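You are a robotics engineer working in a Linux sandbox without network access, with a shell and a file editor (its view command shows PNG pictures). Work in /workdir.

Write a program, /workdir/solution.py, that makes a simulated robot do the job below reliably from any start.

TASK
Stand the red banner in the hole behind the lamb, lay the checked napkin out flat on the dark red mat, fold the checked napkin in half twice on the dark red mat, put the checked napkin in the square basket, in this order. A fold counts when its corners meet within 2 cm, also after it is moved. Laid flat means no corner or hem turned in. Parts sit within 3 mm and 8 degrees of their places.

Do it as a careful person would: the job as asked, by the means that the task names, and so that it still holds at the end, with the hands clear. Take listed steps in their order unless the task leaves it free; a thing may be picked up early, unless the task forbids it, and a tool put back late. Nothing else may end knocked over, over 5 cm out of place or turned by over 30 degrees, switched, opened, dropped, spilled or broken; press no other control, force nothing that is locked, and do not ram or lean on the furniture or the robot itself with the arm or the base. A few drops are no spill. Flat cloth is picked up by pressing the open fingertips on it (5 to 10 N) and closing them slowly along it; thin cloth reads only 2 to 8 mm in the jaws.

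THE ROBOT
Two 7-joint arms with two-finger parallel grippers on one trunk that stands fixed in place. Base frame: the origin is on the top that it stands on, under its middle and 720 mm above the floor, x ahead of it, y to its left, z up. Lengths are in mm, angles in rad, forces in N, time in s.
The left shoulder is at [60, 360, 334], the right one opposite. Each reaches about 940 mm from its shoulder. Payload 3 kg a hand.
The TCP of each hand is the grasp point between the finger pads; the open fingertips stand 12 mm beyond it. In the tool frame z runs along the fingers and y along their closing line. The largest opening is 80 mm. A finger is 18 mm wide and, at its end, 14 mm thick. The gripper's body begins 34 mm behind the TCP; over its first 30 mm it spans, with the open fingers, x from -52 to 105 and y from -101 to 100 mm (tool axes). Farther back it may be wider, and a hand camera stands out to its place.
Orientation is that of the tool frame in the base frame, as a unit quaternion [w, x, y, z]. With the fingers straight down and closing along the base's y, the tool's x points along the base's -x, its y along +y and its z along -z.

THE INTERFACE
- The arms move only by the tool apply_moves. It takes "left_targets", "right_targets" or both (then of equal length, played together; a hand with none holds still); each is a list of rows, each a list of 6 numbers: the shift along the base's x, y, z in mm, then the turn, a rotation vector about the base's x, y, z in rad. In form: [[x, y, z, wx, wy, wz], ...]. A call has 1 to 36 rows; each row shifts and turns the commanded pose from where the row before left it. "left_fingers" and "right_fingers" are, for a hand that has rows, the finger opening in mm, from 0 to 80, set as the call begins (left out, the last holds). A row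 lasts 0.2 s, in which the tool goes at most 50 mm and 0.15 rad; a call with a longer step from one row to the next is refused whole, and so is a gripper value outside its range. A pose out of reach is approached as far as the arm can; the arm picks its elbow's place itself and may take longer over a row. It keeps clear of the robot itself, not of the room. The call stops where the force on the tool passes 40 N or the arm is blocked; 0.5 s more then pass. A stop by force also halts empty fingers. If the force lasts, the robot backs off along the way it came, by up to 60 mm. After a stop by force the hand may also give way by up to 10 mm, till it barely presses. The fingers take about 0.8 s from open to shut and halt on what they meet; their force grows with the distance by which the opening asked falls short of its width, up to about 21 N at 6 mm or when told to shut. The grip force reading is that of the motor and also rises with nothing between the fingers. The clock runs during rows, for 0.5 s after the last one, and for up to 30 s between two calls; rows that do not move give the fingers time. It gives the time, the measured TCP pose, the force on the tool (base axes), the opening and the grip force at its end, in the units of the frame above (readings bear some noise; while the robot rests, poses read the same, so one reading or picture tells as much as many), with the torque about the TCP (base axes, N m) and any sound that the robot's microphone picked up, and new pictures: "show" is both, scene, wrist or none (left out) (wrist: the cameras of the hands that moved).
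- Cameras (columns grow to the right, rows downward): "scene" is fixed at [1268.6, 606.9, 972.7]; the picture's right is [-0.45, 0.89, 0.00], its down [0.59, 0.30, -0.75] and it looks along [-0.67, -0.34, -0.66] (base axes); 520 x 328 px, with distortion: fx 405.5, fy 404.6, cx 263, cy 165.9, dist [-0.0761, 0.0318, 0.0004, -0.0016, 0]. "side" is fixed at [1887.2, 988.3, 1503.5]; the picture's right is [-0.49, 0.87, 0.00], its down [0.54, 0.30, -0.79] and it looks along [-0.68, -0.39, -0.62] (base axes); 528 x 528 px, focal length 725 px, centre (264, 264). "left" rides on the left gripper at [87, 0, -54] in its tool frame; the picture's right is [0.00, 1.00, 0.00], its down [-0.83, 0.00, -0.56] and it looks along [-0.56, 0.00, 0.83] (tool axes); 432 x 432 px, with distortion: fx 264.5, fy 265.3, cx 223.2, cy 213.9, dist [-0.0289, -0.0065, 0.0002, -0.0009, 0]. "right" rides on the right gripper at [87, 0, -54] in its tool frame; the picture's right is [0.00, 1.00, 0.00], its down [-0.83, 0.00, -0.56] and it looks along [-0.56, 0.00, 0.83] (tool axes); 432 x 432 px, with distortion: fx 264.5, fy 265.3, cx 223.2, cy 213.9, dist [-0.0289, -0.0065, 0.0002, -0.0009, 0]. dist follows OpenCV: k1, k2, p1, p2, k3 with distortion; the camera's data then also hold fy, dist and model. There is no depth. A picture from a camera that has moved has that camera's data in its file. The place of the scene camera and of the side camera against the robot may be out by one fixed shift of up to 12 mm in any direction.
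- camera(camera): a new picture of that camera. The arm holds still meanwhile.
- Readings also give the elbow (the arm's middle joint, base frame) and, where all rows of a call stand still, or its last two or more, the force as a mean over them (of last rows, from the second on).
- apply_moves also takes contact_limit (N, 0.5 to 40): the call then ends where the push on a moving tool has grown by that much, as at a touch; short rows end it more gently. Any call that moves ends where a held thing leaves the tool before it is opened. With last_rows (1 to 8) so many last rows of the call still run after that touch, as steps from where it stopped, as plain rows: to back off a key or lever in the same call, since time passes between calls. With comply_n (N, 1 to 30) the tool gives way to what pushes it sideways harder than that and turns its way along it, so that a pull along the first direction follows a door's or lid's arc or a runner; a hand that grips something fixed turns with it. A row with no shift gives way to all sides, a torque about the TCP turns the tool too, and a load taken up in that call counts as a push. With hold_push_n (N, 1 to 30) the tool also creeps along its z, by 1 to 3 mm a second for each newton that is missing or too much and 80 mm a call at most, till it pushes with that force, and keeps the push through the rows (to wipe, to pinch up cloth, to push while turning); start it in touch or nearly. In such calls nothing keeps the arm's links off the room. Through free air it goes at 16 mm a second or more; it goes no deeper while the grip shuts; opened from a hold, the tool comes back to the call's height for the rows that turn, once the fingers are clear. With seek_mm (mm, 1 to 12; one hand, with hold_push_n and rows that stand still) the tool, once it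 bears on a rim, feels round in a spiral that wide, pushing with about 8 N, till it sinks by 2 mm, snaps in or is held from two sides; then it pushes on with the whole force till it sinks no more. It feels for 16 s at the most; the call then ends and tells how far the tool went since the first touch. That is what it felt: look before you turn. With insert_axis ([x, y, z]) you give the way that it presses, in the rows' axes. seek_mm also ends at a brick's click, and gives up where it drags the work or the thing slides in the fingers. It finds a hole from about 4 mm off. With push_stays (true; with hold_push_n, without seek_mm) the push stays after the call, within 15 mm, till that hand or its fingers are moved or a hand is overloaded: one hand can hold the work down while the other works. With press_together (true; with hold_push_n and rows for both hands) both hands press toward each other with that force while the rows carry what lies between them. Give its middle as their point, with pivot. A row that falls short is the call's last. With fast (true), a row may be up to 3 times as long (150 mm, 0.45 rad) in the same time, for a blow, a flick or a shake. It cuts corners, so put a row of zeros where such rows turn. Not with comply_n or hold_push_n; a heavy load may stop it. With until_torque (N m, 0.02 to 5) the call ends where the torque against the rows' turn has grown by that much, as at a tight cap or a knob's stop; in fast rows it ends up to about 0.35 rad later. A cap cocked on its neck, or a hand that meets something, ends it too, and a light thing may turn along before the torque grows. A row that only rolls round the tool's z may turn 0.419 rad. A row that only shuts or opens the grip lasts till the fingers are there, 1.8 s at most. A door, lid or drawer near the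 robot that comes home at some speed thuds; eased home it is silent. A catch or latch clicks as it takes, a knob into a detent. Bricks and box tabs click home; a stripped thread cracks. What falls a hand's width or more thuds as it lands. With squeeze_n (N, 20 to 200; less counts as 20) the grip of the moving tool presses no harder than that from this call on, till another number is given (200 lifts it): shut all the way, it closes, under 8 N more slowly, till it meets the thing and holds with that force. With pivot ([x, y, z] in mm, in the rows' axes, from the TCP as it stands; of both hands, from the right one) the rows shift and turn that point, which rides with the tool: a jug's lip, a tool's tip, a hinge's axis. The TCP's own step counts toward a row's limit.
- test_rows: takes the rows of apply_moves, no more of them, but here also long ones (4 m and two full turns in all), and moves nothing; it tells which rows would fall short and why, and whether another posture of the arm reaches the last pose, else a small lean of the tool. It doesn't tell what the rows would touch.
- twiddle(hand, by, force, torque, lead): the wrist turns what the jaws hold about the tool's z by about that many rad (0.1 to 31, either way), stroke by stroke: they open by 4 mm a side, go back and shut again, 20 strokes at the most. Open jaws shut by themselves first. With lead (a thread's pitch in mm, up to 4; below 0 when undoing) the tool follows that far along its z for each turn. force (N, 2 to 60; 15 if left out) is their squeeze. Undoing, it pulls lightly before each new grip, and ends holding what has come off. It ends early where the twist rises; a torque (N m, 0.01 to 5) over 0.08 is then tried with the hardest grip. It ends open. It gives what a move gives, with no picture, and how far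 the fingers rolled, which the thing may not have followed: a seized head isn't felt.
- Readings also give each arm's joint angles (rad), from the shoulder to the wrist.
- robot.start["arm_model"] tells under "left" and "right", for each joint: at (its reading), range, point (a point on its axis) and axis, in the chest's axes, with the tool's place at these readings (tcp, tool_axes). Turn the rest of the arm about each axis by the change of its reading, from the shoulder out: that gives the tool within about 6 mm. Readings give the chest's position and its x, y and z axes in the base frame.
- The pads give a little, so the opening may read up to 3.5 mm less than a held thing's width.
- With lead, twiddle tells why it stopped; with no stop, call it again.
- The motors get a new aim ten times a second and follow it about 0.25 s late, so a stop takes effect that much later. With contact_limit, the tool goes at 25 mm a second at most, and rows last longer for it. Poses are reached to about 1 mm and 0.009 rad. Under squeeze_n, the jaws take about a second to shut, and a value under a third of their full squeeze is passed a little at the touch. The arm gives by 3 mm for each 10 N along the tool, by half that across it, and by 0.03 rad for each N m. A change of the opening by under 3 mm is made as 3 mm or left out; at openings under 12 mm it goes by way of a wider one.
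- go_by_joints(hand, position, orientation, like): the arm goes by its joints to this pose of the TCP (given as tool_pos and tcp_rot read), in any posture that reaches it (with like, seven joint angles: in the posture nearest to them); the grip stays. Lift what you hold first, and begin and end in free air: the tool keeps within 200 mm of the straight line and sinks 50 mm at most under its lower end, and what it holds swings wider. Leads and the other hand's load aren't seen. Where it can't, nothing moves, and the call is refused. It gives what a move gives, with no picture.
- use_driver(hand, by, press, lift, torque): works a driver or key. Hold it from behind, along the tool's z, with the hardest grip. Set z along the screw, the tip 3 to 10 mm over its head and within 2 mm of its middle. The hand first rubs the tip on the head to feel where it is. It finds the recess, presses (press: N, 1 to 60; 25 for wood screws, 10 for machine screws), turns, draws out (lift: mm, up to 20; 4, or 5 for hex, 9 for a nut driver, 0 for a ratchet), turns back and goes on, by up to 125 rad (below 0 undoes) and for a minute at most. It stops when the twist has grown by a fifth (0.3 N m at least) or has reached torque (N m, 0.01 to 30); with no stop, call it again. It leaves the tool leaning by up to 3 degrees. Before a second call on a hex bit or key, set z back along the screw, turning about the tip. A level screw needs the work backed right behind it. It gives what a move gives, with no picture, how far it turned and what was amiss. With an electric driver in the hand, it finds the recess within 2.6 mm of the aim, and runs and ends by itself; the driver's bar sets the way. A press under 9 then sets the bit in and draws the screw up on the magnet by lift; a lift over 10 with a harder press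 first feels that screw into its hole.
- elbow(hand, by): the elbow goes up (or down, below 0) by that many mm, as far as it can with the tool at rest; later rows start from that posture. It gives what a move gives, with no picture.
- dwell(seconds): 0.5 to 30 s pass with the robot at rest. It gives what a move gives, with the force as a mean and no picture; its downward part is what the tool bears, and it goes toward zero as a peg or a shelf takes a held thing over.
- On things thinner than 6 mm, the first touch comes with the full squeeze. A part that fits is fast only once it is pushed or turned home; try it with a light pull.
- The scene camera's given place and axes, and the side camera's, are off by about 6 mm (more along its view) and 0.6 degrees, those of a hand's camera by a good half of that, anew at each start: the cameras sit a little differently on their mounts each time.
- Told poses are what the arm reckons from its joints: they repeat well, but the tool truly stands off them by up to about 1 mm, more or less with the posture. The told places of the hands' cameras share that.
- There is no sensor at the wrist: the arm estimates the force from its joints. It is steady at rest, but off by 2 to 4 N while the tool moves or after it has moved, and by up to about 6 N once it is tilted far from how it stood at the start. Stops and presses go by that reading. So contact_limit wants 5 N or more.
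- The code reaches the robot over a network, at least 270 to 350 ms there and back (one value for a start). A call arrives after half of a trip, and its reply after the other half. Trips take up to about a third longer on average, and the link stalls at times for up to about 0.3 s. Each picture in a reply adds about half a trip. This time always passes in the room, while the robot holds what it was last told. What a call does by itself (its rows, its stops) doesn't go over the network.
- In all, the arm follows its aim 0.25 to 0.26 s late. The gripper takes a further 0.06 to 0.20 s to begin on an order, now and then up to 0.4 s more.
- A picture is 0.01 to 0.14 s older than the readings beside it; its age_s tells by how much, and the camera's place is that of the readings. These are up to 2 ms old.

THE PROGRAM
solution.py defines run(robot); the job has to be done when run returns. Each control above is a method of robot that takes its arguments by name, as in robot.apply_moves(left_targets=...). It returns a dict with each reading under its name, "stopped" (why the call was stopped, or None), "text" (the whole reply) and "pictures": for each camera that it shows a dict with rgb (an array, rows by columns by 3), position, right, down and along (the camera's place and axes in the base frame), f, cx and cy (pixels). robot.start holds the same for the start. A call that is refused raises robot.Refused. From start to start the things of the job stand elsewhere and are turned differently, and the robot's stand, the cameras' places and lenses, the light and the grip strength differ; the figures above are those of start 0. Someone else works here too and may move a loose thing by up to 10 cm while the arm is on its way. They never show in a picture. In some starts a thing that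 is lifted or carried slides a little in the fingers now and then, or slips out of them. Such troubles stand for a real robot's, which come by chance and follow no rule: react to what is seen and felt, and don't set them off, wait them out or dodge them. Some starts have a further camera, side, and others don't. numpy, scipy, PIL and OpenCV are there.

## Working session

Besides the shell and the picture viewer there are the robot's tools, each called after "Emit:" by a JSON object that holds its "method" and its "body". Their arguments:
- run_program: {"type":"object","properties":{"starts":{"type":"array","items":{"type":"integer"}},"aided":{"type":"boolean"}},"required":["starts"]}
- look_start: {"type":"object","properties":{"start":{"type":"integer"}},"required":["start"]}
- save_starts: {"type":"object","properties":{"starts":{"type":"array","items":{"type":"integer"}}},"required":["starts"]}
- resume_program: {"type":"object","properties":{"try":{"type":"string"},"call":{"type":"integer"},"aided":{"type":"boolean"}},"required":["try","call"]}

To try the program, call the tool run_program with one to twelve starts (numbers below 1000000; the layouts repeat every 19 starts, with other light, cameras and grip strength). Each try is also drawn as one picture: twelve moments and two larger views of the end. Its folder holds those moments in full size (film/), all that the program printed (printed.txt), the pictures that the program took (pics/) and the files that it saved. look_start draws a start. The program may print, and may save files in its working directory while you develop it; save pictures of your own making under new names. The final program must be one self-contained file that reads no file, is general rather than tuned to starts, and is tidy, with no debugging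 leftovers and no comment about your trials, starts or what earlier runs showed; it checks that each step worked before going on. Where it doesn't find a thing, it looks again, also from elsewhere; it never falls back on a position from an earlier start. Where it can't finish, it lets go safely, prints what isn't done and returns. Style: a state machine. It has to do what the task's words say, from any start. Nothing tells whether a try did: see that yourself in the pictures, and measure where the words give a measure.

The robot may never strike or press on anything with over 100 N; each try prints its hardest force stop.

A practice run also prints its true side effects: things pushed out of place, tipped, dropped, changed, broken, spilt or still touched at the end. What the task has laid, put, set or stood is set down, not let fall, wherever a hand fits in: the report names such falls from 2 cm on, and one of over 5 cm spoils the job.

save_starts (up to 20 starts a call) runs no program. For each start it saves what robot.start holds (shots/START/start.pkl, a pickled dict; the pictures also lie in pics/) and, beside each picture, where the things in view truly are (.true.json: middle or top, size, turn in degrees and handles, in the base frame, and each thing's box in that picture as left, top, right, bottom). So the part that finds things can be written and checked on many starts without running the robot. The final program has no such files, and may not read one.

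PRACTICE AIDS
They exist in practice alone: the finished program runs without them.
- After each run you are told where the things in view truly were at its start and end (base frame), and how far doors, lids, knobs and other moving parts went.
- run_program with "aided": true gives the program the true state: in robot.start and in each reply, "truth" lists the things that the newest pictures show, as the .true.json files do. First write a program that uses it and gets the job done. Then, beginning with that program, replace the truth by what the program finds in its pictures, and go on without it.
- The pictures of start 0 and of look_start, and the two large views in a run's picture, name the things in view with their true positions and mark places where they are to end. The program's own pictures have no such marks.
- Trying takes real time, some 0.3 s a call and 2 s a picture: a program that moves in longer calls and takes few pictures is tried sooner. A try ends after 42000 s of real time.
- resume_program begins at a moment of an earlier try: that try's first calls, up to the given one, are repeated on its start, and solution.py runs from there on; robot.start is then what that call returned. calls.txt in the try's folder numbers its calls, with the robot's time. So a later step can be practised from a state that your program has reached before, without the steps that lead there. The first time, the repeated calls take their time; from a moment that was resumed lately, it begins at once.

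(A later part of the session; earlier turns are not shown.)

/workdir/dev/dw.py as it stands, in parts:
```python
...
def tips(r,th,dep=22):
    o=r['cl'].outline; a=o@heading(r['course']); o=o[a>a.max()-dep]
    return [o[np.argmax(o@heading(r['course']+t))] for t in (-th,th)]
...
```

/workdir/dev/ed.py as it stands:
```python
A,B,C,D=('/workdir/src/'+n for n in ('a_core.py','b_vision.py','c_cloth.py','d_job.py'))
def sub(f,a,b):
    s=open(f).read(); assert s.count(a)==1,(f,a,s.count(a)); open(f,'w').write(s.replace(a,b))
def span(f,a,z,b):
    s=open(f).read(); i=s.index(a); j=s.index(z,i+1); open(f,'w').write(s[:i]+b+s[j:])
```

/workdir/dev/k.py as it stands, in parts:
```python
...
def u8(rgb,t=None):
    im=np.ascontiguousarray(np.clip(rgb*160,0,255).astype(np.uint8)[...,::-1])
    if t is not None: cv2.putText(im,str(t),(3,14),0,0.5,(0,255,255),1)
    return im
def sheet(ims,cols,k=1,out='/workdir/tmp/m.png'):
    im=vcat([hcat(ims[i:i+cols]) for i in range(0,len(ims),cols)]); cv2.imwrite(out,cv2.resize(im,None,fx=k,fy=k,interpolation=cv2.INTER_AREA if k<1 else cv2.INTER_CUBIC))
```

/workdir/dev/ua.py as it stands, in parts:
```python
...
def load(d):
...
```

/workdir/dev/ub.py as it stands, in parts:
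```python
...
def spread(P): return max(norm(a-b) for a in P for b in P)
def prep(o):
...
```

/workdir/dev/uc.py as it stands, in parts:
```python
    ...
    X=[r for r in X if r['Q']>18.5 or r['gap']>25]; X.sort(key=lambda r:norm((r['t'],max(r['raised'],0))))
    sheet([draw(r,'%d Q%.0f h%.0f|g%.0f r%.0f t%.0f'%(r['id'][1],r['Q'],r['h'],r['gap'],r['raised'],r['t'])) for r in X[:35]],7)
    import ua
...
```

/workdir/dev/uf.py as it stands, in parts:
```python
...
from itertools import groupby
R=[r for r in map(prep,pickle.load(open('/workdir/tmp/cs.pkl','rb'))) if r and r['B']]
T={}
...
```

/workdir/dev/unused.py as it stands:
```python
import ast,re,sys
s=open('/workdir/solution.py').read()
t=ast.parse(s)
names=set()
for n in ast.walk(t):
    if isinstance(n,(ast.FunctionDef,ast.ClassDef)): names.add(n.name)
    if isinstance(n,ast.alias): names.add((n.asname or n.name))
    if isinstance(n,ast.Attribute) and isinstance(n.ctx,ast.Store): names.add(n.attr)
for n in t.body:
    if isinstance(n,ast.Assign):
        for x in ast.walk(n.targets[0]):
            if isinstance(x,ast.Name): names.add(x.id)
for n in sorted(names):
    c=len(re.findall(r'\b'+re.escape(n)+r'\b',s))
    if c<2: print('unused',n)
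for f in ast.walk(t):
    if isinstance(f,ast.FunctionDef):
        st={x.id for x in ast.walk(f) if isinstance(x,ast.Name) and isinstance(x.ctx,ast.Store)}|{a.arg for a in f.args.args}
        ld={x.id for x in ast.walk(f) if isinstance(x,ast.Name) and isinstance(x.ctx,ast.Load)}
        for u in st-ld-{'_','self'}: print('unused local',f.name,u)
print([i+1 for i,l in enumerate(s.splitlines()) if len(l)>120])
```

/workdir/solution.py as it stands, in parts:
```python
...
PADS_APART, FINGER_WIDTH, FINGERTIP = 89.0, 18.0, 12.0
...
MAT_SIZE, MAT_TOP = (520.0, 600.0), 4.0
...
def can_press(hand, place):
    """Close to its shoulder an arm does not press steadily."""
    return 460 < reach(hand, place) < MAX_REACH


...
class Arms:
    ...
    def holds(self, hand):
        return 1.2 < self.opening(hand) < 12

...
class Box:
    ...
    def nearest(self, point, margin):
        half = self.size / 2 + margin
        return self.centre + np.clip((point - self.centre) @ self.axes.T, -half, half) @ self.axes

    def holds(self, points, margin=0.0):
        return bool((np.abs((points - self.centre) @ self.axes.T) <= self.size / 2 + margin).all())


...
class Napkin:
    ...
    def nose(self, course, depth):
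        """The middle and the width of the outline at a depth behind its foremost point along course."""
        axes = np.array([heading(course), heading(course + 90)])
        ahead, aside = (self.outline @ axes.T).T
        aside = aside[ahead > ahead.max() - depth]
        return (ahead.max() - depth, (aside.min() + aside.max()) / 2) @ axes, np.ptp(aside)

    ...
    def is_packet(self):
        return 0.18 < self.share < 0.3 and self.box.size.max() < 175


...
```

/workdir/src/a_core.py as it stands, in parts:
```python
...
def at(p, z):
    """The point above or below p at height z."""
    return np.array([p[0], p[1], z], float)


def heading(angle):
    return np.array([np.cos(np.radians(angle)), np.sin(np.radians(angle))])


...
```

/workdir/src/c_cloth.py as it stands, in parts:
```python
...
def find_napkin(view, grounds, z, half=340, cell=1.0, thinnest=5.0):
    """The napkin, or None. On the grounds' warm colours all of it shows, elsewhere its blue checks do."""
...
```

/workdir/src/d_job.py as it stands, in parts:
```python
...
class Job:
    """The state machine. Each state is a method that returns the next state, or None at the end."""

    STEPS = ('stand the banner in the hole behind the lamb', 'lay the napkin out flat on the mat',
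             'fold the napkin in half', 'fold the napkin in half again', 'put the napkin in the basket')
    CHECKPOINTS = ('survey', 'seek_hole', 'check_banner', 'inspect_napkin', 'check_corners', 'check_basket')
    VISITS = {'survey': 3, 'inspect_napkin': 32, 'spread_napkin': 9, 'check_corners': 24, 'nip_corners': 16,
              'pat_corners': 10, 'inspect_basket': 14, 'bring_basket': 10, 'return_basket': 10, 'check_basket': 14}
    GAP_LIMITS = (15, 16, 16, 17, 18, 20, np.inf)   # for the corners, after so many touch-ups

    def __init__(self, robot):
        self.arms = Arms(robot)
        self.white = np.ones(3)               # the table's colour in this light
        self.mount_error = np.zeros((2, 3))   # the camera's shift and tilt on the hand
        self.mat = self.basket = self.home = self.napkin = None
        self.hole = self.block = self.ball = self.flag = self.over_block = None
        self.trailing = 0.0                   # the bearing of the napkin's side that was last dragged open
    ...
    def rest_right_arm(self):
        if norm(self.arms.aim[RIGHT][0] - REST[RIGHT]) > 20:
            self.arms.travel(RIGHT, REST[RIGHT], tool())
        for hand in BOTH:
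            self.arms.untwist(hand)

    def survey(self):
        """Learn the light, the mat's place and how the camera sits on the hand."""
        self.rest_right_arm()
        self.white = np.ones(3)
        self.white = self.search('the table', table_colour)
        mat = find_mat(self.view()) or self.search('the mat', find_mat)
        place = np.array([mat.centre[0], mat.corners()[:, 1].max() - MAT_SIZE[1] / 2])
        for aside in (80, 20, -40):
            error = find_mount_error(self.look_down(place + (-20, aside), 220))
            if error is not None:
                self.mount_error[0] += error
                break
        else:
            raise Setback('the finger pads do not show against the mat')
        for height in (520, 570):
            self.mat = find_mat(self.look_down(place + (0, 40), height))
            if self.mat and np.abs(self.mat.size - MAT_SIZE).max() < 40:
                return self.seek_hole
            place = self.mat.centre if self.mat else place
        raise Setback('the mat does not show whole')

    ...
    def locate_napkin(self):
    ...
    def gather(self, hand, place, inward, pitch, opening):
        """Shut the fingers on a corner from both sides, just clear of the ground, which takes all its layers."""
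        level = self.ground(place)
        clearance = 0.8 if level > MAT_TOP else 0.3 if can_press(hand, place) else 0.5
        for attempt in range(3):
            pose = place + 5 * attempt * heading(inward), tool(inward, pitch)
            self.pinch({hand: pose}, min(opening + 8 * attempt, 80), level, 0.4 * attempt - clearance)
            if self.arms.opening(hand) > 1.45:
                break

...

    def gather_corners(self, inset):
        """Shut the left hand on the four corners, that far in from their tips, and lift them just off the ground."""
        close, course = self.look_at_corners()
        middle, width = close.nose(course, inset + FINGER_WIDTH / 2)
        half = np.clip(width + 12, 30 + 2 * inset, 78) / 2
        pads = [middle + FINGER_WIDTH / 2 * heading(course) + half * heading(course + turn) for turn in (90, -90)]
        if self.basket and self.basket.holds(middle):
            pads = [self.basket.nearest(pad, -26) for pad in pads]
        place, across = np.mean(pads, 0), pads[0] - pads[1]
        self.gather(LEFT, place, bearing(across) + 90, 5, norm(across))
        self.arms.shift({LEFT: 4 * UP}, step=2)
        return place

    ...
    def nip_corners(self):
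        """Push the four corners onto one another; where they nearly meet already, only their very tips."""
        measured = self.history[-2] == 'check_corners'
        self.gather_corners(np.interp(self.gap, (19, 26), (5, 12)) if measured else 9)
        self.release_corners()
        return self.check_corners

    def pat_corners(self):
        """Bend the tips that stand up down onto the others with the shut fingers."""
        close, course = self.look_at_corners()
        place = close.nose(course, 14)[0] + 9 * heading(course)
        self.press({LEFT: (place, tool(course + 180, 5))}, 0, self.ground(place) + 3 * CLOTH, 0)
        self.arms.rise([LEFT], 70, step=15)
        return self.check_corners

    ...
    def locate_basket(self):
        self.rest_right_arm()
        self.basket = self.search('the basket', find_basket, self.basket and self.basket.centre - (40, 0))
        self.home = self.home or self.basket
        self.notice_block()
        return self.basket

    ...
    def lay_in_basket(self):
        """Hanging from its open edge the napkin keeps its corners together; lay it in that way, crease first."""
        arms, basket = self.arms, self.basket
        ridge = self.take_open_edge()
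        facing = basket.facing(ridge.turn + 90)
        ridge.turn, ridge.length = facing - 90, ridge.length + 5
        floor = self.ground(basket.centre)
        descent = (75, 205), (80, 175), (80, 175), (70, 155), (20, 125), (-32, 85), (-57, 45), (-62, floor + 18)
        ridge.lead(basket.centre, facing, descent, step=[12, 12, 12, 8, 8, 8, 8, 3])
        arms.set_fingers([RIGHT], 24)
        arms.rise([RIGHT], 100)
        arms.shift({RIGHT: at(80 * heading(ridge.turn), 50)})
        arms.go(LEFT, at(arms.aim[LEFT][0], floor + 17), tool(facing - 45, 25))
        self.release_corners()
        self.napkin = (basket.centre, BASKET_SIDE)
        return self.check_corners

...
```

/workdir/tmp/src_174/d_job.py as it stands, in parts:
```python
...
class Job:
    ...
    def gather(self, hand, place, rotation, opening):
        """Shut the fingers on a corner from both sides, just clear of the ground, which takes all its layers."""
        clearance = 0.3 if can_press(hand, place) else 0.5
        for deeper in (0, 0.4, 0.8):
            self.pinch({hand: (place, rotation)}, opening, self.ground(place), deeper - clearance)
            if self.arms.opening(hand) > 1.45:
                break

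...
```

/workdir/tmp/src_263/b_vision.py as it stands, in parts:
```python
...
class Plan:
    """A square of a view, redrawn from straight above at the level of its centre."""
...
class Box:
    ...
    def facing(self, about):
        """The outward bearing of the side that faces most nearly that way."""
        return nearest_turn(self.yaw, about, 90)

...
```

```bash
cd /workdir/dev && cat > ug.py <<'E'
from ub import *
seen=set(); T=[]; ims=[]
for o in pickle.load(open('/workdir/tmp/cs_old.pkl','rb'))+pickle.load(open('/workdir/tmp/cs.pkl','rb')):
    if o['basket'] is None or o['id'][:2] in seen or o['id'][0]<208: continue
    seen.add(o['id'][:2]); r=prep(o)
    if not r: continue
    B=r['B']; f=B.facing(45); M=np.array([heading(f),heading(f+90)])
    top=find_napkin(r['v0'],[r['matbox'],B],12); L=(top.outline-B.centre)@M.T; c=(r['C'][:,:2].mean(0)-B.centre)@M.T
    T.append((*c,*L.min(0),*L.max(0),top.share*100,spread(r['C'])))
    if o['id'][0]==264:
        p=Plan(r['v0'],at(B.centre,12),160,1); im=cv2.warpAffine(u8(p.rgb),cv2.getRotationMatrix2D((160,160),f,1),(320,320))[35:285,35:285][::-1].copy(); cv2.putText(im,'%d Q%.0f'%(o['id'][1],T[-1][-1]),(3,14),0,.5,(0,255,255)); ims.append(im)
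T=np.array(T); print(len(T),'nose a,s | min a,s | max a,s | share Q'); print(np.percentile(T,[0,10,50,90,100],axis=0)); print(np.corrcoef(T.T)[-1].round(2)*100)
sheet(ims,6)
E
python3 ug.py
```

```text
98 nose a,s | min a,s | max a,s | share Q
[[ -83.3   63.9 -100.1  -86.8   45.2   68.5   17.9    5.2]
 [ -76.9   67.5  -89.2  -77.7   61.2   75.7   21.1    9.4]
 [ -71.2   72.5  -81.5  -70.5   69.4   84.3   22.2   13.8]
 [ -67.8   76.6  -74.7  -65.4   76.6   92.6   23.3   23. ]
 [ -65.3   80.5  -71.3  -59.5   81.1  103.5   23.7   36.9]]
[ -9.   8. -29.   6. -12.  13.   4. 100.]
```

View /workdir/tmp/m.png

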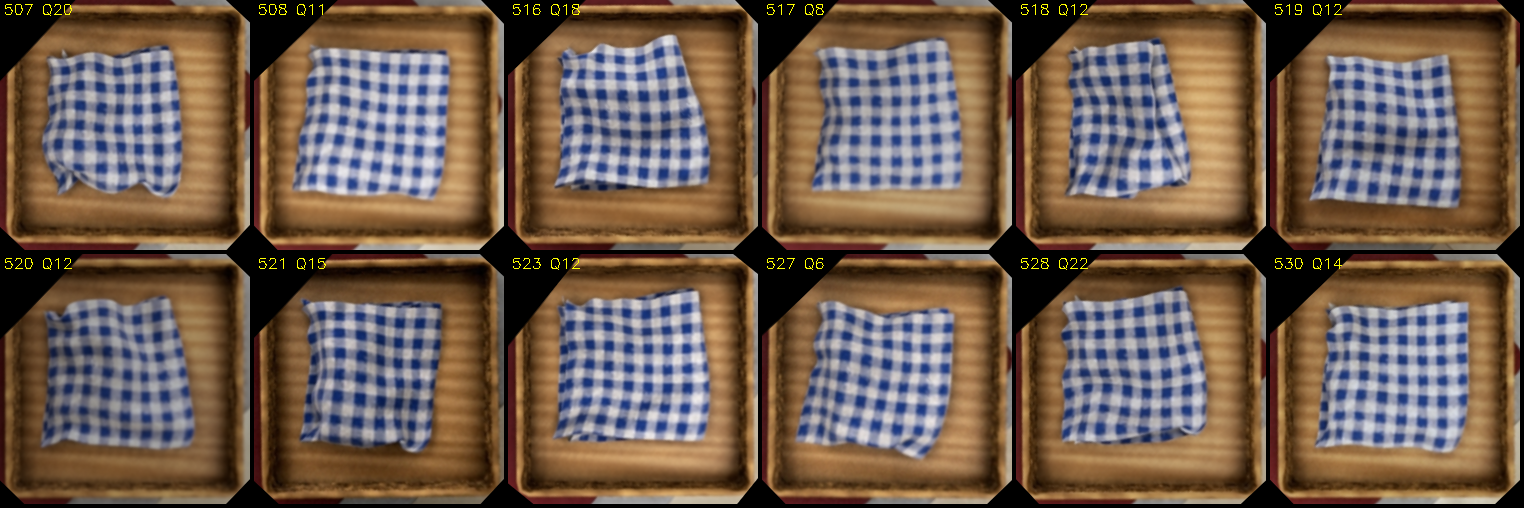

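```bash
cd /workdir/dev && cat > e65.py <<'E'
from ed import *
sub(D,"GAP_LIMITS = (15, 16, 16, 17, 18, 20, np.inf)","GAP_LIMITS = (16, 17, 18, 20, 20, np.inf)")
sub(D,"clearance = 0.8 if level > MAT_TOP else 0.3 if can_press(hand, place) else 0.5","clearance = 0.3 if can_press(hand, place) else 0.5")
sub(D,'''    def gather_corners(self, inset):
''','''    def off_wall(self, place):
        """The nearest place at which a finger clears the basket's wall, once the napkin lies in there."""
        return self.basket.nearest(place, -29) if self.basket and self.basket.holds(self.napkin.box.centre) else place

    def gather_corners(self, inset):
''')
sub(D,'''        pads = [middle + FINGER_WIDTH / 2 * heading(course) + half * heading(course + turn) for turn in (90, -90)]
        if self.basket and self.basket.holds(middle):
            pads = [self.basket.nearest(pad, -26) for pad in pads]
''','''        middle += FINGER_WIDTH / 2 * heading(course)
        pads = [self.off_wall(middle + half * heading(course + turn)) for turn in (90, -90)]
''')
sub(D,'''        """Push the four corners onto one another; where they nearly meet already, only their very tips."""
        measured = self.history[-2] == 'check_corners'
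        self.gather_corners(np.interp(self.gap, (19, 26), (5, 12)) if measured else 9)
''','''        """Push the four corners onto one another."""
        self.gather_corners(9)
''')
sub(D,"place = close.nose(course, 14)[0] + 9 * heading(course)","place = self.off_wall(close.nose(course, 14)[0] + 9 * heading(course))")
sub(D,'''        self.rest_right_arm()
        if self.locate_napkin().is_packet():
''','''        self.rest_right_arm()
        if self.basket and self.touch_ups:
            self.locate_basket()
        if self.locate_napkin().is_packet():
''')
sub(D,"(75, 205), (80, 175), (80, 175), (70, 155), (20, 125), (-32, 85), (-57, 45), (-62, floor + 18)","(81, 205), (86, 175), (86, 175), (76, 155), (26, 125), (-26, 85), (-51, 45), (-56, floor + 18)")
sub(C,"return 0.18 < self.share < 0.3 and","return 0.17 < self.share < 0.3 and")
E
grep -q off_wall ../src/d_job.py || PYTHONPATH=. python3 e65.py; cd .. && cat src/[a-z]_*.py > solution.py && python3 -c "import solution; print('ok')" && python3 dev/unused.py; awk 'length>120' solution.py; diff tmp/final_263.py solution.py
```

```text
ok
[]
39a40
> TIP_SEEN = 0.83                           # the share of a raised corner that is broad enough to show
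670,672c671,673
<     def corners(self):
<         """The places at which the outline juts out sharply."""
<         ahead, behind = (np.roll(self.outline, shift, 0) - self.outline for shift in (-20, 20))
---
>     def juts(self, span, widest):
>         """The indices at which the outline, taken that far to either side, juts out at less than an angle."""
>         ahead, behind = (np.roll(self.outline, shift, 0) - self.outline for shift in (-span, span))
674,675c675,679
<         sharpest = angle == ndimage.minimum_filter1d(angle, 41, mode='wrap')
<         return [Corner(self.outline, index) for index in np.flatnonzero(sharpest & (angle < 130))]
---
>         sharpest = angle == ndimage.minimum_filter1d(angle, 2 * span + 1, mode='wrap')
>         return np.flatnonzero(sharpest & (angle < widest))
> 
>     def corners(self):
>         return [Corner(self.outline, index) for index in self.juts(20, 130)]
685c689
<         """About how far apart the stacked corners lie that point along course: fanned out, they make a broad nose."""
---
>         """About how far apart the stacked corners lie that point along course: single tips or a broad nose."""
687,689c691,692
<         nose = self.outline[ahead > ahead.max() - 17]
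<         first, last = (nose[np.argmax(nose @ heading(course + turn))] for turn in (-35, 35))
<         return max(self.nose(course, 10)[1] - 11, norm(first - last))
---
>         tips = self.outline[[i for i in (*self.juts(4, 120), ahead.argmax()) if ahead[i] > ahead.max() - 18]]
>         return max(self.nose(course, 10)[1] - 10, *(norm(a - b) + 1 for a in tips for b in tips))
761c764
<         return 0.18 < self.share < 0.3 and self.box.size.max() < 175
---
>         return 0.17 < self.share < 0.3 and self.box.size.max() < 175
797c800
< def find_napkin(view, grounds, z, half=340, cell=1.0):
---
> def find_napkin(view, grounds, z, half=340, cell=1.0, thinnest=5.0):
803c806
<     cloth = plan.opened(np.where(on_ground, (b > 0.8 * r) & plan.seen, checks), 5)
---
>     cloth = plan.opened(np.where(on_ground, (b > 0.8 * r) & plan.seen, checks), thinnest)
822c825
<     GAP_LIMITS = (15, 16, 16, 17, 18, 20, np.inf)   # for the corners, after so many touch-ups
---
>     GAP_LIMITS = (16, 17, 18, 20, 20, np.inf)   # for the corners, after so many touch-ups
1167c1170
<         clearance = 0.8 if level > MAT_TOP else 0.3 if can_press(hand, place) else 0.5
---
>         clearance = 0.3 if can_press(hand, place) else 0.5
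1328a1332,1335
>     def off_wall(self, place):
>         """The nearest place at which a finger clears the basket's wall, once the napkin lies in there."""
>         return self.basket.nearest(place, -29) if self.basket and self.basket.holds(self.napkin.box.centre) else place
> 
1334,1336c1341,1342
<         pads = [middle + FINGER_WIDTH / 2 * heading(course) + half * heading(course + turn) for turn in (90, -90)]
<         if self.basket and self.basket.holds(middle):
<             pads = [self.basket.nearest(pad, -26) for pad in pads]
---
>         middle += FINGER_WIDTH / 2 * heading(course)
>         pads = [self.off_wall(middle + half * heading(course + turn)) for turn in (90, -90)]
1347,1349c1353,1354
<         """Push the four corners onto one another; where they nearly meet already, only their very tips."""
<         measured = self.history[-2] == 'check_corners'
<         self.gather_corners(np.interp(self.gap, (19, 26), (5, 12)) if measured else 9)
---
>         """Push the four corners onto one another."""
>         self.gather_corners(9)
1356c1361
<         place = close.nose(course, 14)[0] + 9 * heading(course)
---
>         place = self.off_wall(close.nose(course, 14)[0] + 9 * heading(course))
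1363a1369,1370
>         if self.basket and self.touch_ups:
>             self.locate_basket()
1366c1373,1375
<             apart, raised = close.corner_gap(course), max(close.tip_height(self.napkin, course) - close.level, 0)
---
>             fine = find_napkin(close.view, [self.mat, self.basket], close.level, 120, 0.5, thinnest=1.5)
>             apart = (fine or close).corner_gap(course)
>             raised = max(close.tip_height(self.napkin, course) - close.level, 0) / TIP_SEEN
1370c1379
<                 return self.pat_corners if raised > max(apart, 12) else self.nip_corners
---
>                 return self.pat_corners if raised > max(apart, 14) else self.nip_corners
1460c1469
<         descent = (75, 205), (80, 175), (80, 175), (70, 155), (20, 125), (-32, 85), (-57, 45), (-62, floor + 18)
---
>         descent = (81, 205), (86, 175), (86, 175), (76, 155), (26, 125), (-26, 85), (-51, 45), (-56, floor + 18)
```

```bash
cd /workdir/dev && cat > e66.py <<'E'
from ed import *
sub(D,'''        """The nearest place at which a finger clears the basket's wall, once the napkin lies in there."""
        return self.basket.nearest(place, -29) if self.basket and self.basket.holds(self.napkin.box.centre) else place
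''','''        """In the basket, the nearest place at which a finger clears the wall."""
        return self.basket.nearest(place, -29) if self.basket and self.basket.holds(place, 10) else place
''')
sub(D,"GAP_LIMITS = (16, 17, 18, 20, 20, np.inf)   #","GAP_LIMITS = (16, 17, 18, 20, 20, np.inf)  #")
E
PYTHONPATH=. python3 e66.py; cd .. && cat src/[a-z]_*.py > solution.py && python3 -c "import solution; print('ok')" && python3 dev/unused.py; awk 'length>120' solution.py
```

```text
ok
[]
```

Emit:
{"method": "run_program", "body": {"starts": [535,536,537,538,539,540,541,542,543,544,545,546]}}

```text
start 535: the program ran to its end; ended at 490 s after 151 calls; force stops 0; side effects: none; picture: runs/265_start535/film.png
truly, at the start (base frame, mm): plaster lamb middle [225.0, 224.0, 40.0], turned 161.0 degrees; easter banner middle [430.0, 217.0, 73.0], turned -98.0 degrees; checked napkin middle [599.0, 322.0, 11.0], its own corners [[504.0, 440.0, 1.0], [507.0, 224.0, 1.0], [690.0, 192.0, 1.0], [683.0, 427.0, 1.0]], 48% lying open; dark red mat top [419.0, -157.0, 4.0], turned -89.0 degrees; square basket top [361.0, 413.0, 5.0], turned -90.0 degrees; square basket middle [361.0, 413.0, 15.0], turned -90.0 degrees; dark red mat middle [419.0, -157.0, 2.0], turned -89.0 degrees; white egg middle [546.0, 742.0, 71.0], turned 0.0 degrees; dye bowl middle [290.0, 750.0, 80.0], turned 0.0 degrees; white egg middle [494.0, 794.0, 71.0], turned 0.0 degrees; boiled egg tray middle [520.0, 820.0, 50.0], turned 90.0 degrees
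truly, at the end (base frame, mm): plaster lamb middle [225.0, 224.0, 40.0], turned 161.0 degrees; easter banner middle [287.0, 191.0, 71.0], turned -43.0 degrees; checked napkin middle [353.0, 411.0, 13.0], its own corners [[284.0, 346.0, 6.0], [287.0, 346.0, 12.0], [286.0, 343.0, 8.0], [286.0, 343.0, 6.0]], 26% lying open; dark red mat top [419.0, -157.0, 4.0], turned -89.0 degrees; square basket top [358.0, 412.0, 5.0], turned -90.0 degrees; small t-shirt middle [369.0, -584.0, 52.0], its own corners (two of the hem, then the upper outer ends) [[479.0, -559.0, 55.0], [476.0, -634.0, 49.0], [397.0, -651.0, 51.0], [400.0, -521.0, 52.0]], the middle of its top edge [480.0, -582.0, 51.0], 29% lying open; folded t-shirt middle [376.0, -582.0, 31.0], turned -89.0 degrees; banner block middle [433.0, 244.0, 12.0], turned -98.0 degrees; folded t-shirt middle [387.0, -589.0, 10.0], turned -91.0 degrees; square basket middle [358.0, 412.0, 15.0], turned -90.0 degrees
The job is done.

start 536: the program ran to its end; ended at 478 s after 151 calls; force stops 0; side effects: none; picture: runs/265_start536/film.png
truly, at the start (base frame, mm): plaster lamb middle [275.0, 246.0, 40.0], turned 169.0 degrees; easter banner middle [432.0, 209.0, 73.0], turned -103.0 degrees; checked napkin middle [599.0, 322.0, 11.0], its own corners [[504.0, 440.0, 1.0], [507.0, 224.0, 1.0], [690.0, 192.0, 1.0], [683.0, 427.0, 1.0]], 48% lying open; dark red mat top [438.0, -153.0, 4.0], turned -91.0 degrees; square basket top [361.0, 413.0, 5.0], turned -90.0 degrees; square basket middle [361.0, 413.0, 15.0], turned -90.0 degrees; white egg middle [546.0, 742.0, 71.0], turned 0.0 degrees; banner block middle [438.0, 236.0, 12.0], turned -103.0 degrees; dark red mat middle [438.0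, -153.0, 2.0], turned -91.0 degrees; white egg middle [494.0, 794.0, 71.0], turned 0.0 degrees; dye bowl middle [290.0, 750.0, 80.0], turned 0.0 degrees; boiled egg tray middle [520.0, 820.0, 50.0], turned 90.0 degrees; white egg middle [546.0, 846.0, 71.0], turned 0.0 degrees
truly, at the end (base frame, mm): plaster lamb middle [275.0, 247.0, 40.0], turned 169.0 degrees; easter banner middle [344.0, 227.0, 71.0], turned -25.0 degrees; checked napkin middle [359.0, 406.0, 18.0], its own corners [[288.0, 349.0, 15.0], [294.0, 345.0, 11.0], [291.0, 348.0, 12.0], [294.0, 350.0, 10.0]], 21% lying open; dark red mat top [438.0, -153.0, 4.0], turned -91.0 degrees; square basket top [362.0, 412.0, 5.0], turned -90.0 degrees; small t-shirt middle [369.0, -584.0, 52.0], its own corners (two of the hem, then the upper outer ends) [[479.0, -559.0, 55.0], [476.0, -634.0, 49.0], [397.0, -651.0, 51.0], [400.0, -521.0, 52.0]], the middle of its top edge [480.0, -582.0, 51.0], 29% lying open; folded t-shirt middle [376.0, -582.0, 31.0], turned -89.0 degrees; banner block middle [437.0, 235.0, 12.0], turned -101.0 degrees; folded t-shirt middle [387.0, -589.0, 10.0], turned -91.0 degrees; square basket middle [362.0, 412.0, 15.0], turned -90.0 degrees; dark red mat middle [438.0, -153.0, 2.0], turned -91.0 degrees
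The job is done.

start 537: the program ran to its end; ended at 502 s after 161 calls; force stops 0; side effects: none; picture: runs/265_start537/film.png
truly, at the start (base frame, mm): plaster lamb middle [269.0, 225.0, 40.0], turned 163.0 degrees; easter banner middle [439.0, 226.0, 73.0], turned -88.0 degrees; checked napkin middle [599.0, 322.0, 11.0], its own corners [[504.0, 440.0, 1.0], [507.0, 224.0, 1.0], [690.0, 192.0, 1.0], [683.0, 427.0, 1.0]], 48% lying open; dark red mat top [398.0, -149.0, 4.0], turned -90.0 degrees; square basket top [361.0, 413.0, 5.0], turned -90.0 degrees; square basket middle [361.0, 413.0, 15.0], turned -90.0 degrees; banner block middle [438.0, 254.0, 12.0], turned -88.0 degrees; dark red mat middle [398.0, -149.0, 2.0], turned -90.0 degrees; white egg middle [546.0, 742.0, 71.0], turned 0.0 degrees
truly, at the end (base frame, mm): plaster lamb middle [269.0, 225.0, 40.0], turned 163.0 degrees; easter banner middle [334.0, 197.0, 71.0], turned -35.0 degrees; checked napkin middle [351.0, 407.0, 13.0], its own corners [[290.0, 335.0, 12.0], [291.0, 330.0, 14.0], [294.0, 336.0, 11.0], [296.0, 336.0, 9.0]], 25% lying open; dark red mat top [398.0, -149.0, 4.0], turned -90.0 degrees; square basket top [362.0, 411.0, 5.0], turned -90.0 degrees; small t-shirt middle [369.0, -584.0, 52.0], its own corners (two of the hem, then the upper outer ends) [[479.0, -559.0, 55.0], [476.0, -634.0, 49.0], [397.0, -651.0, 51.0], [400.0, -521.0, 52.0]], the middle of its top edge [480.0, -582.0, 51.0], 29% lying open; banner block middle [437.0, 253.0, 12.0], turned -87.0 degrees; folded t-shirt middle [376.0, -582.0, 31.0], turned -89.0 degrees; square basket middle [362.0, 411.0, 15.0], turned -90.0 degrees
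return_basket: stopped in row 5 (left hand): the held thing left the tool
The job is done.

start 538: the program ran to its end; ended at 695 s after 232 calls; force stops 1, the hardest at 68 N; side effects: none; picture: runs/265_start538/film.png
truly, at the start (base frame, mm): plaster lamb middle [268.0, 437.0, 40.0], turned 177.0 degrees; easter banner middle [476.0, 413.0, 73.0], turned -57.0 degrees; checked napkin middle [599.0, 522.0, 11.0], its own corners [[504.0, 640.0, 1.0], [507.0, 424.0, 1.0], [690.0, 392.0, 1.0], [683.0, 627.0, 1.0]], 48% lying open; dark red mat top [394.0, 46.0, 4.0], turned -91.0 degrees; square basket top [361.0, 613.0, 5.0], turned -90.0 degrees; banner block middle [462.0, 436.0, 12.0], turned -57.0 degrees; square basket middle [361.0, 613.0, 15.0], turned -90.0 degrees; dark red mat middle [394.0, 46.0, 2.0], turned -91.0 degrees
truly, at the end (base frame, mm): plaster lamb middle [269.0, 437.0, 40.0], turned 177.0 degrees; easter banner middle [340.0, 440.0, 71.0], turned 14.0 degrees; checked napkin middle [348.0, 608.0, 11.0], its own corners [[279.0, 538.0, 14.0], [292.0, 535.0, 23.0], [288.0, 532.0, 9.0], [291.0, 535.0, 6.0]], 26% lying open; dark red mat top [394.0, 46.0, 4.0], turned -91.0 degrees; square basket top [359.0, 611.0, 5.0], turned -90.0 degrees; small t-shirt middle [369.0, -385.0, 52.0], its own corners (two of the hem, then the upper outer ends) [[479.0, -362.0, 55.0], [476.0, -435.0, 49.0], [397.0, -451.0, 51.0], [400.0, -322.0, 52.0]], the middle of its top edge [481.0, -384.0, 48.0], 29% lying open; folded t-shirt middle [376.0, -382.0, 31.0], turned -89.0 degrees; folded t-shirt middle [387.0, -389.0, 10.0], turned -91.0 degrees; banner block middle [461.0, 436.0, 12.0], turned -57.0 degrees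; dark red mat middle [394.0, 46.0, 2.0], turned -91.0 degrees
fold_once: the right hand holds no cloth
The job is done.

start 539: the program ran to its end; ended at 507 s after 164 calls; force stops 0; side effects: none; picture: runs/265_start539/film.png
truly, at the start (base frame, mm): plaster lamb middle [273.0, 198.0, 40.0], turned 173.0 degrees; easter banner middle [403.0, 216.0, 73.0], turned -95.0 degrees; checked napkin middle [599.0, 322.0, 11.0], its own corners [[504.0, 440.0, 1.0], [507.0, 224.0, 1.0], [690.0, 192.0, 1.0], [683.0, 427.0, 1.0]], 48% lying open; dark red mat top [402.0, -154.0, 4.0], turned -90.0 degrees; square basket top [361.0, 413.0, 5.0], turned -90.0 degrees; square basket middle [361.0, 413.0, 15.0], turned -90.0 degrees; banner block middle [405.0, 243.0, 12.0], turned -95.0 degrees; dark red mat middle [402.0, -154.0, 2.0], turned -90.0 degrees; dye bowl middle [290.0, 750.0, 80.0], turned 0.0 degrees
truly, at the end (base frame, mm): plaster lamb middle [273.0, 198.0, 40.0], turned 173.0 degrees; easter banner middle [338.0, 176.0, 71.0], turned -39.0 degrees; checked napkin middle [349.0, 409.0, 14.0], its own corners [[281.0, 349.0, 17.0], [290.0, 339.0, 13.0], [291.0, 342.0, 10.0], [284.0, 345.0, 7.0]], 25% lying open; dark red mat top [402.0, -154.0, 4.0], turned -90.0 degrees; square basket top [360.0, 414.0, 5.0], turned -90.0 degrees; small t-shirt middle [369.0, -584.0, 52.0], its own corners (two of the hem, then the upper outer ends) [[479.0, -559.0, 55.0], [476.0, -634.0, 49.0], [397.0, -651.0, 51.0], [400.0, -521.0, 52.0]], the middle of its top edge [480.0, -582.0, 51.0], 29% lying open; folded t-shirt middle [376.0, -582.0, 31.0], turned -89.0 degrees; banner block middle [405.0, 243.0, 12.0], turned -94.0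 degrees; folded t-shirt middle [387.0, -589.0, 10.0], turned -91.0 degrees; square basket middle [360.0, 414.0, 15.0], turned -90.0 degrees
The job is done.

start 540: the program ran to its end; ended at 523 s after 163 calls; force stops 0; side effects: none; picture: runs/265_start540/film.png
truly, at the start (base frame, mm): plaster lamb middle [288.0, 199.0, 40.0], turned 172.0 degrees; easter banner middle [464.0, 207.0, 73.0], turned -57.0 degrees; checked napkin middle [599.0, 322.0, 11.0], its own corners [[504.0, 440.0, 1.0], [507.0, 224.0, 1.0], [690.0, 192.0, 1.0], [683.0, 427.0, 1.0]], 48% lying open; dark red mat top [413.0, -155.0, 4.0], turned -89.0 degrees; square basket top [361.0, 413.0, 5.0], turned -90.0 degrees; dark red mat middle [413.0, -155.0, 2.0], turned -89.0 degrees; square basket middle [361.0, 413.0, 15.0], turned -90.0 degrees; banner block middle [449.0, 230.0, 12.0], turned -57.0 degrees; white egg middle [546.0, 742.0, 71.0], turned 0.0 degrees; white egg middle [494.0, 794.0, 71.0], turned 0.0 degrees; dye bowl middle [290.0, 750.0, 80.0], turned 0.0 degrees
truly, at the end (base frame, mm): plaster lamb middle [288.0, 199.0, 40.0], turned 172.0 degrees; easter banner middle [356.0, 179.0, 71.0], turned -31.0 degrees; checked napkin middle [344.0, 413.0, 17.0], its own corners [[282.0, 348.0, 12.0], [282.0, 354.0, 17.0], [286.0, 344.0, 11.0], [285.0, 344.0, 6.0]], 24% lying open; dark red mat top [413.0, -155.0, 4.0], turned -89.0 degrees; square basket top [358.0, 413.0, 5.0], turned -90.0 degrees; small t-shirt middle [369.0, -584.0, 52.0], its own corners (two of the hem, then the upper outer ends) [[479.0, -559.0, 55.0], [476.0, -634.0, 49.0], [397.0, -651.0, 51.0], [400.0, -521.0, 52.0]], the middle of its top edge [480.0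, -582.0, 51.0], 29% lying open; folded t-shirt middle [376.0, -582.0, 31.0], turned -89.0 degrees; banner block middle [450.0, 230.0, 12.0], turned -58.0 degrees; folded t-shirt middle [387.0, -589.0, 10.0], turned -91.0 degrees; square basket middle [358.0, 413.0, 15.0], turned -90.0 degrees
bring_basket: stopped in row 16 (left hand): the held thing left the tool
The job is done.

start 541: the program ran to its end; ended at 706 s after 225 calls; force stops 0; side effects: none; picture: runs/265_start541/film.png
truly, at the start (base frame, mm): plaster lamb middle [278.0, 445.0, 40.0], turned 171.0 degrees; easter banner middle [438.0, 410.0, 73.0], turned -93.0 degrees; checked napkin middle [599.0, 522.0, 11.0], its own corners [[504.0, 640.0, 1.0], [507.0, 424.0, 1.0], [690.0, 392.0, 1.0], [683.0, 627.0, 1.0]], 48% lying open; dark red mat top [394.0, 48.0, 4.0], turned -92.0 degrees; square basket top [361.0, 613.0, 5.0], turned -90.0 degrees; banner block middle [439.0, 437.0, 12.0], turned -93.0 degrees; square basket middle [361.0, 613.0, 15.0], turned -90.0 degrees; dark red mat middle [394.0, 48.0, 2.0], turned -92.0 degrees
truly, at the end (base frame, mm): plaster lamb middle [278.0, 445.0, 40.0], turned 171.0 degrees; easter banner middle [348.0, 446.0, 71.0], turned 18.0 degrees; checked napkin middle [354.0, 607.0, 14.0], its own corners [[284.0, 551.0, 10.0], [287.0, 545.0, 19.0], [285.0, 541.0, 9.0], [292.0, 542.0, 6.0]], 24% lying open; dark red mat top [394.0, 48.0, 4.0], turned -92.0 degrees; square basket top [357.0, 614.0, 5.0], turned -90.0 degrees; small t-shirt middle [368.0, -386.0, 53.0], its own corners (two of the hem, then the upper outer ends) [[479.0, -358.0, 55.0], [476.0, -434.0, 49.0], [397.0, -451.0, 51.0], [398.0, -323.0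, 52.0]], the middle of its top edge [480.0, -382.0, 52.0], 28% lying open; folded t-shirt middle [376.0, -382.0, 31.0], turned -89.0 degrees; folded t-shirt middle [387.0, -389.0, 10.0], turned -91.0 degrees; banner block middle [439.0, 437.0, 12.0], turned -93.0 degrees; dark red mat middle [394.0, 48.0, 2.0], turned -92.0 degrees
The job is done.

start 542: the program ran to its end; ended at 490 s after 151 calls; force stops 0; side effects: none; picture: runs/265_start542/film.png
truly, at the start (base frame, mm): plaster lamb middle [241.0, 214.0, 40.0], turned 162.0 degrees; easter banner middle [447.0, 212.0, 73.0], turned -98.0 degrees; checked napkin middle [599.0, 322.0, 11.0], its own corners [[504.0, 440.0, 1.0], [507.0, 224.0, 1.0], [690.0, 192.0, 1.0], [683.0, 427.0, 1.0]], 48% lying open; dark red mat top [405.0, -152.0, 4.0], turned -91.0 degrees; square basket top [361.0, 413.0, 5.0], turned -90.0 degrees; square basket middle [361.0, 413.0, 15.0], turned -90.0 degrees; banner block middle [451.0, 239.0, 12.0], turned -98.0 degrees; dark red mat middle [405.0, -152.0, 2.0], turned -91.0 degrees; white egg middle [546.0, 742.0, 71.0], turned 0.0 degrees
truly, at the end (base frame, mm): plaster lamb middle [241.0, 214.0, 40.0], turned 162.0 degrees; easter banner middle [306.0, 185.0, 71.0], turned -36.0 degrees; checked napkin middle [352.0, 409.0, 13.0], its own corners [[290.0, 348.0, 24.0], [294.0, 337.0, 12.0], [293.0, 341.0, 11.0], [295.0, 341.0, 8.0]], 24% lying open; dark red mat top [404.0, -152.0, 4.0], turned -91.0 degrees; square basket top [360.0, 414.0, 5.0], turned -90.0 degrees; small t-shirt middle [369.0, -584.0, 52.0], its own corners (two of the hem, then the upper outer ends) [[479.0, -559.0, 55.0], [476.0, -634.0, 49.0], [397.0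, -651.0, 51.0], [400.0, -521.0, 52.0]], the middle of its top edge [480.0, -582.0, 51.0], 29% lying open; banner block middle [451.0, 239.0, 12.0], turned -98.0 degrees; folded t-shirt middle [376.0, -582.0, 31.0], turned -89.0 degrees; folded t-shirt middle [387.0, -589.0, 10.0], turned -91.0 degrees; square basket middle [360.0, 414.0, 15.0], turned -90.0 degrees
The job is done.

start 543: the program ran to its end; ended at 485 s after 152 calls; force stops 0; side effects: none; picture: runs/265_start543/film.png
truly, at the start (base frame, mm): plaster lamb middle [214.0, 226.0, 40.0], turned 154.0 degrees; easter banner middle [355.0, 222.0, 73.0], turned -94.0 degrees; checked napkin middle [599.0, 322.0, 11.0], its own corners [[504.0, 440.0, 1.0], [507.0, 224.0, 1.0], [690.0, 192.0, 1.0], [683.0, 427.0, 1.0]], 48% lying open; dark red mat top [414.0, -150.0, 4.0], turned -90.0 degrees; square basket top [361.0, 413.0, 5.0], turned -90.0 degrees; square basket middle [361.0, 413.0, 15.0], turned -90.0 degrees; white egg middle [546.0, 742.0, 71.0], turned 0.0 degrees; dye bowl middle [290.0, 750.0, 80.0], turned 0.0 degrees; dark red mat middle [414.0, -150.0, 2.0], turned -90.0 degrees; white egg middle [494.0, 794.0, 71.0], turned 0.0 degrees; banner block middle [357.0, 249.0, 12.0], turned -94.0 degrees; boiled egg tray middle [520.0, 820.0, 50.0], turned 90.0 degrees; white egg middle [546.0, 846.0, 71.0], turned 0.0 degrees
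truly, at the end (base frame, mm): plaster lamb middle [214.0, 226.0, 40.0], turned 154.0 degrees; easter banner middle [276.0, 189.0, 71.0], turned -40.0 degrees; checked napkin middle [361.0, 413.0, 11.0], its own corners [[288.0, 350.0, 14.0], [295.0, 345.0, 9.0], [291.0, 346.0, 10.0], [291.0, 345.0, 9.0]], 26% lying open; dark red mat top [414.0, -150.0, 4.0], turned -90.0 degrees; square basket top [362.0, 413.0, 5.0], turned -90.0 degrees; small t-shirt middle [369.0, -584.0, 52.0], its own corners (two of the hem, then the upper outer ends) [[479.0, -559.0, 55.0], [476.0, -634.0, 49.0], [397.0, -651.0, 51.0], [400.0, -521.0, 52.0]], the middle of its top edge [480.0, -582.0, 51.0], 29% lying open; folded t-shirt middle [376.0, -582.0, 31.0], turned -89.0 degrees; folded t-shirt middle [387.0, -589.0, 10.0], turned -91.0 degrees; banner block middle [357.0, 249.0, 12.0], turned -94.0 degrees; square basket middle [362.0, 413.0, 15.0], turned -90.0 degrees
The job is done.

start 544: the program ran to its end; ended at 914 s after 302 calls; force stops 0; side effects: none; picture: runs/265_start544/film.png
truly, at the start (base frame, mm): plaster lamb middle [257.0, 237.0, 40.0], turned 166.0 degrees; easter banner middle [459.0, 201.0, 73.0], turned -88.0 degrees; checked napkin middle [599.0, 322.0, 11.0], its own corners [[504.0, 440.0, 1.0], [507.0, 224.0, 1.0], [690.0, 192.0, 1.0], [683.0, 427.0, 1.0]], 48% lying open; dark red mat top [417.0, -155.0, 4.0], turned -90.0 degrees; square basket top [361.0, 413.0, 5.0], turned -90.0 degrees; square basket middle [361.0, 413.0, 15.0], turned -90.0 degrees; banner block middle [457.0, 228.0, 12.0], turned -87.0 degrees; dark red mat middle [417.0, -155.0, 2.0], turned -90.0 degrees; white egg middle [546.0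, 742.0, 71.0], turned 0.0 degrees; dye bowl middle [290.0, 750.0, 80.0], turned 0.0 degrees; white egg middle [494.0, 794.0, 71.0], turned 0.0 degrees
truly, at the end (base frame, mm): plaster lamb middle [257.0, 237.0, 40.0], turned 166.0 degrees; easter banner middle [325.0, 214.0, 71.0], turned -29.0 degrees; checked napkin middle [498.0, -102.0, 5.0], its own corners [[657.0, 52.0, 5.0], [389.0, 21.0, 5.0], [345.0, -245.0, 5.0], [643.0, -249.0, 5.0]], 100% lying open; dark red mat top [417.0, -155.0, 4.0], turned -90.0 degrees; square basket top [361.0, 413.0, 5.0], turned -90.0 degrees; small t-shirt middle [369.0, -584.0, 52.0], its own corners (two of the hem, then the upper outer ends) [[479.0, -559.0, 55.0], [476.0, -634.0, 49.0], [397.0, -651.0, 51.0], [400.0, -521.0, 52.0]], the middle of its top edge [480.0, -582.0, 51.0], 29% lying open; folded t-shirt middle [376.0, -582.0, 31.0], turned -89.0 degrees; banner block middle [458.0, 227.0, 12.0], turned -88.0 degrees; folded t-shirt middle [387.0, -589.0, 10.0], turned -91.0 degrees; square basket middle [361.0, 413.0, 15.0], turned -90.0 degrees
Giving up: tidy_top_corner does not succeed.
Not done: lay the napkin out flat on the mat.
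Not done: fold the napkin in half.
Not done: fold the napkin in half again.
Not done: put the napkin in the basket.

start 545: the program ran to its end; ended at 516 s after 167 calls; force stops 0; side effects: none; picture: runs/265_start545/film.png
truly, at the start (base frame, mm): plaster lamb middle [285.0, 226.0, 40.0], turned -171.0 degrees; easter banner middle [445.0, 206.0, 73.0], turned -69.0 degrees; checked napkin middle [599.0, 322.0, 11.0], its own corners [[504.0, 440.0, 1.0], [507.0, 224.0, 1.0], [690.0, 192.0, 1.0], [683.0, 427.0, 1.0]], 48% lying open; dark red mat top [447.0, -157.0, 4.0], turned -90.0 degrees; square basket top [361.0, 413.0, 5.0], turned -90.0 degrees; square basket middle [361.0, 413.0, 15.0], turned -90.0 degrees; banner block middle [435.0, 232.0, 12.0], turned -69.0 degrees; white egg middle [546.0, 742.0, 71.0], turned 0.0 degrees; white egg middle [494.0, 794.0, 71.0], turned 0.0 degrees; dark red mat middle [447.0, -157.0, 2.0], turned -90.0 degrees; dye bowl middle [290.0, 750.0, 80.0], turned 0.0 degrees; boiled egg tray middle [520.0, 820.0, 50.0], turned 90.0 degrees; white egg middle [546.0, 846.0, 71.0], turned 0.0 degrees
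truly, at the end (base frame, mm): plaster lamb middle [285.0, 227.0, 40.0], turned -170.0 degrees; easter banner middle [355.0, 225.0, 71.0], turned -19.0 degrees; checked napkin middle [355.0, 410.0, 12.0], its own corners [[289.0, 345.0, 7.0], [280.0, 343.0, 8.0], [294.0, 337.0, 16.0], [293.0, 341.0, 7.0]], 26% lying open; dark red mat top [447.0, -157.0, 4.0], turned -90.0 degrees; square basket top [361.0, 413.0, 5.0], turned -90.0 degrees; small t-shirt middle [369.0, -584.0, 52.0], its own corners (two of the hem, then the upper outer ends) [[479.0, -559.0, 55.0], [476.0, -634.0, 49.0], [397.0, -651.0, 51.0], [400.0, -521.0, 52.0]], the middle of its top edge [480.0, -582.0, 51.0], 29% lying open; folded t-shirt middle [376.0, -582.0, 31.0], turned -89.0 degrees; banner block middle [436.0, 231.0, 12.0], turned -69.0 degrees; folded t-shirt middle [387.0, -589.0, 10.0], turned -91.0 degrees; square basket middle [361.0, 413.0, 15.0], turned -90.0 degrees; dark red mat middle [447.0, -157.0, 2.0], turned -90.0 degrees
The job is done.

start 546: the program ran to its end; ended at 479 s after 151 calls; force stops 0; side effects: none; picture: runs/265_start546/film.png
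truly, at the start (base frame, mm): plaster lamb middle [251.0, 217.0, 40.0], turned -159.0 degrees; easter banner middle [406.0, 202.0, 73.0], turned -100.0 degrees; checked napkin middle [599.0, 322.0, 11.0], its own corners [[504.0, 440.0, 1.0], [507.0, 224.0, 1.0], [690.0, 192.0, 1.0], [683.0, 427.0, 1.0]], 48% lying open; dark red mat top [420.0, -154.0, 4.0], turned -91.0 degrees; square basket top [361.0, 413.0, 5.0], turned -90.0 degrees; square basket middle [361.0, 413.0, 15.0], turned -90.0 degrees; white egg middle [546.0, 742.0, 71.0], turned 0.0 degrees; banner block middle [411.0, 229.0, 12.0], turned -100.0 degrees; dark red mat middle [420.0, -154.0, 2.0], turned -91.0 degrees; dye bowl middle [290.0, 750.0, 80.0], turned 0.0 degrees; white egg middle [494.0, 794.0, 71.0], turned 0.0 degrees; boiled egg tray middle [520.0, 820.0, 50.0], turned 90.0 degrees
truly, at the end (base frame, mm): plaster lamb middle [251.0, 217.0, 40.0], turned -159.0 degrees; easter banner middle [314.0, 216.0, 71.0], turned -39.0 degrees; checked napkin middle [361.0, 404.0, 17.0], its own corners [[285.0, 353.0, 14.0], [288.0, 347.0, 15.0], [288.0, 355.0, 19.0], [291.0, 351.0, 9.0]], 22% lying open; dark red mat top [420.0, -154.0, 4.0], turned -91.0 degrees; square basket top [362.0, 411.0, 5.0], turned -90.0 degrees; small t-shirt middle [369.0, -584.0, 52.0], its own corners (two of the hem, then the upper outer ends) [[479.0, -559.0, 55.0], [476.0, -634.0, 49.0], [397.0, -651.0, 51.0], [400.0, -521.0, 52.0]], the middle of its top edge [480.0, -582.0, 51.0], 29% lying open; folded t-shirt middle [376.0, -582.0, 31.0], turned -89.0 degrees; banner block middle [407.0, 229.0, 12.0], turned -98.0 degrees; folded t-shirt middle [387.0, -589.0, 10.0], turned -91.0 degrees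; square basket middle [362.0, 411.0, 15.0], turned -90.0 degrees
The job is done.
```

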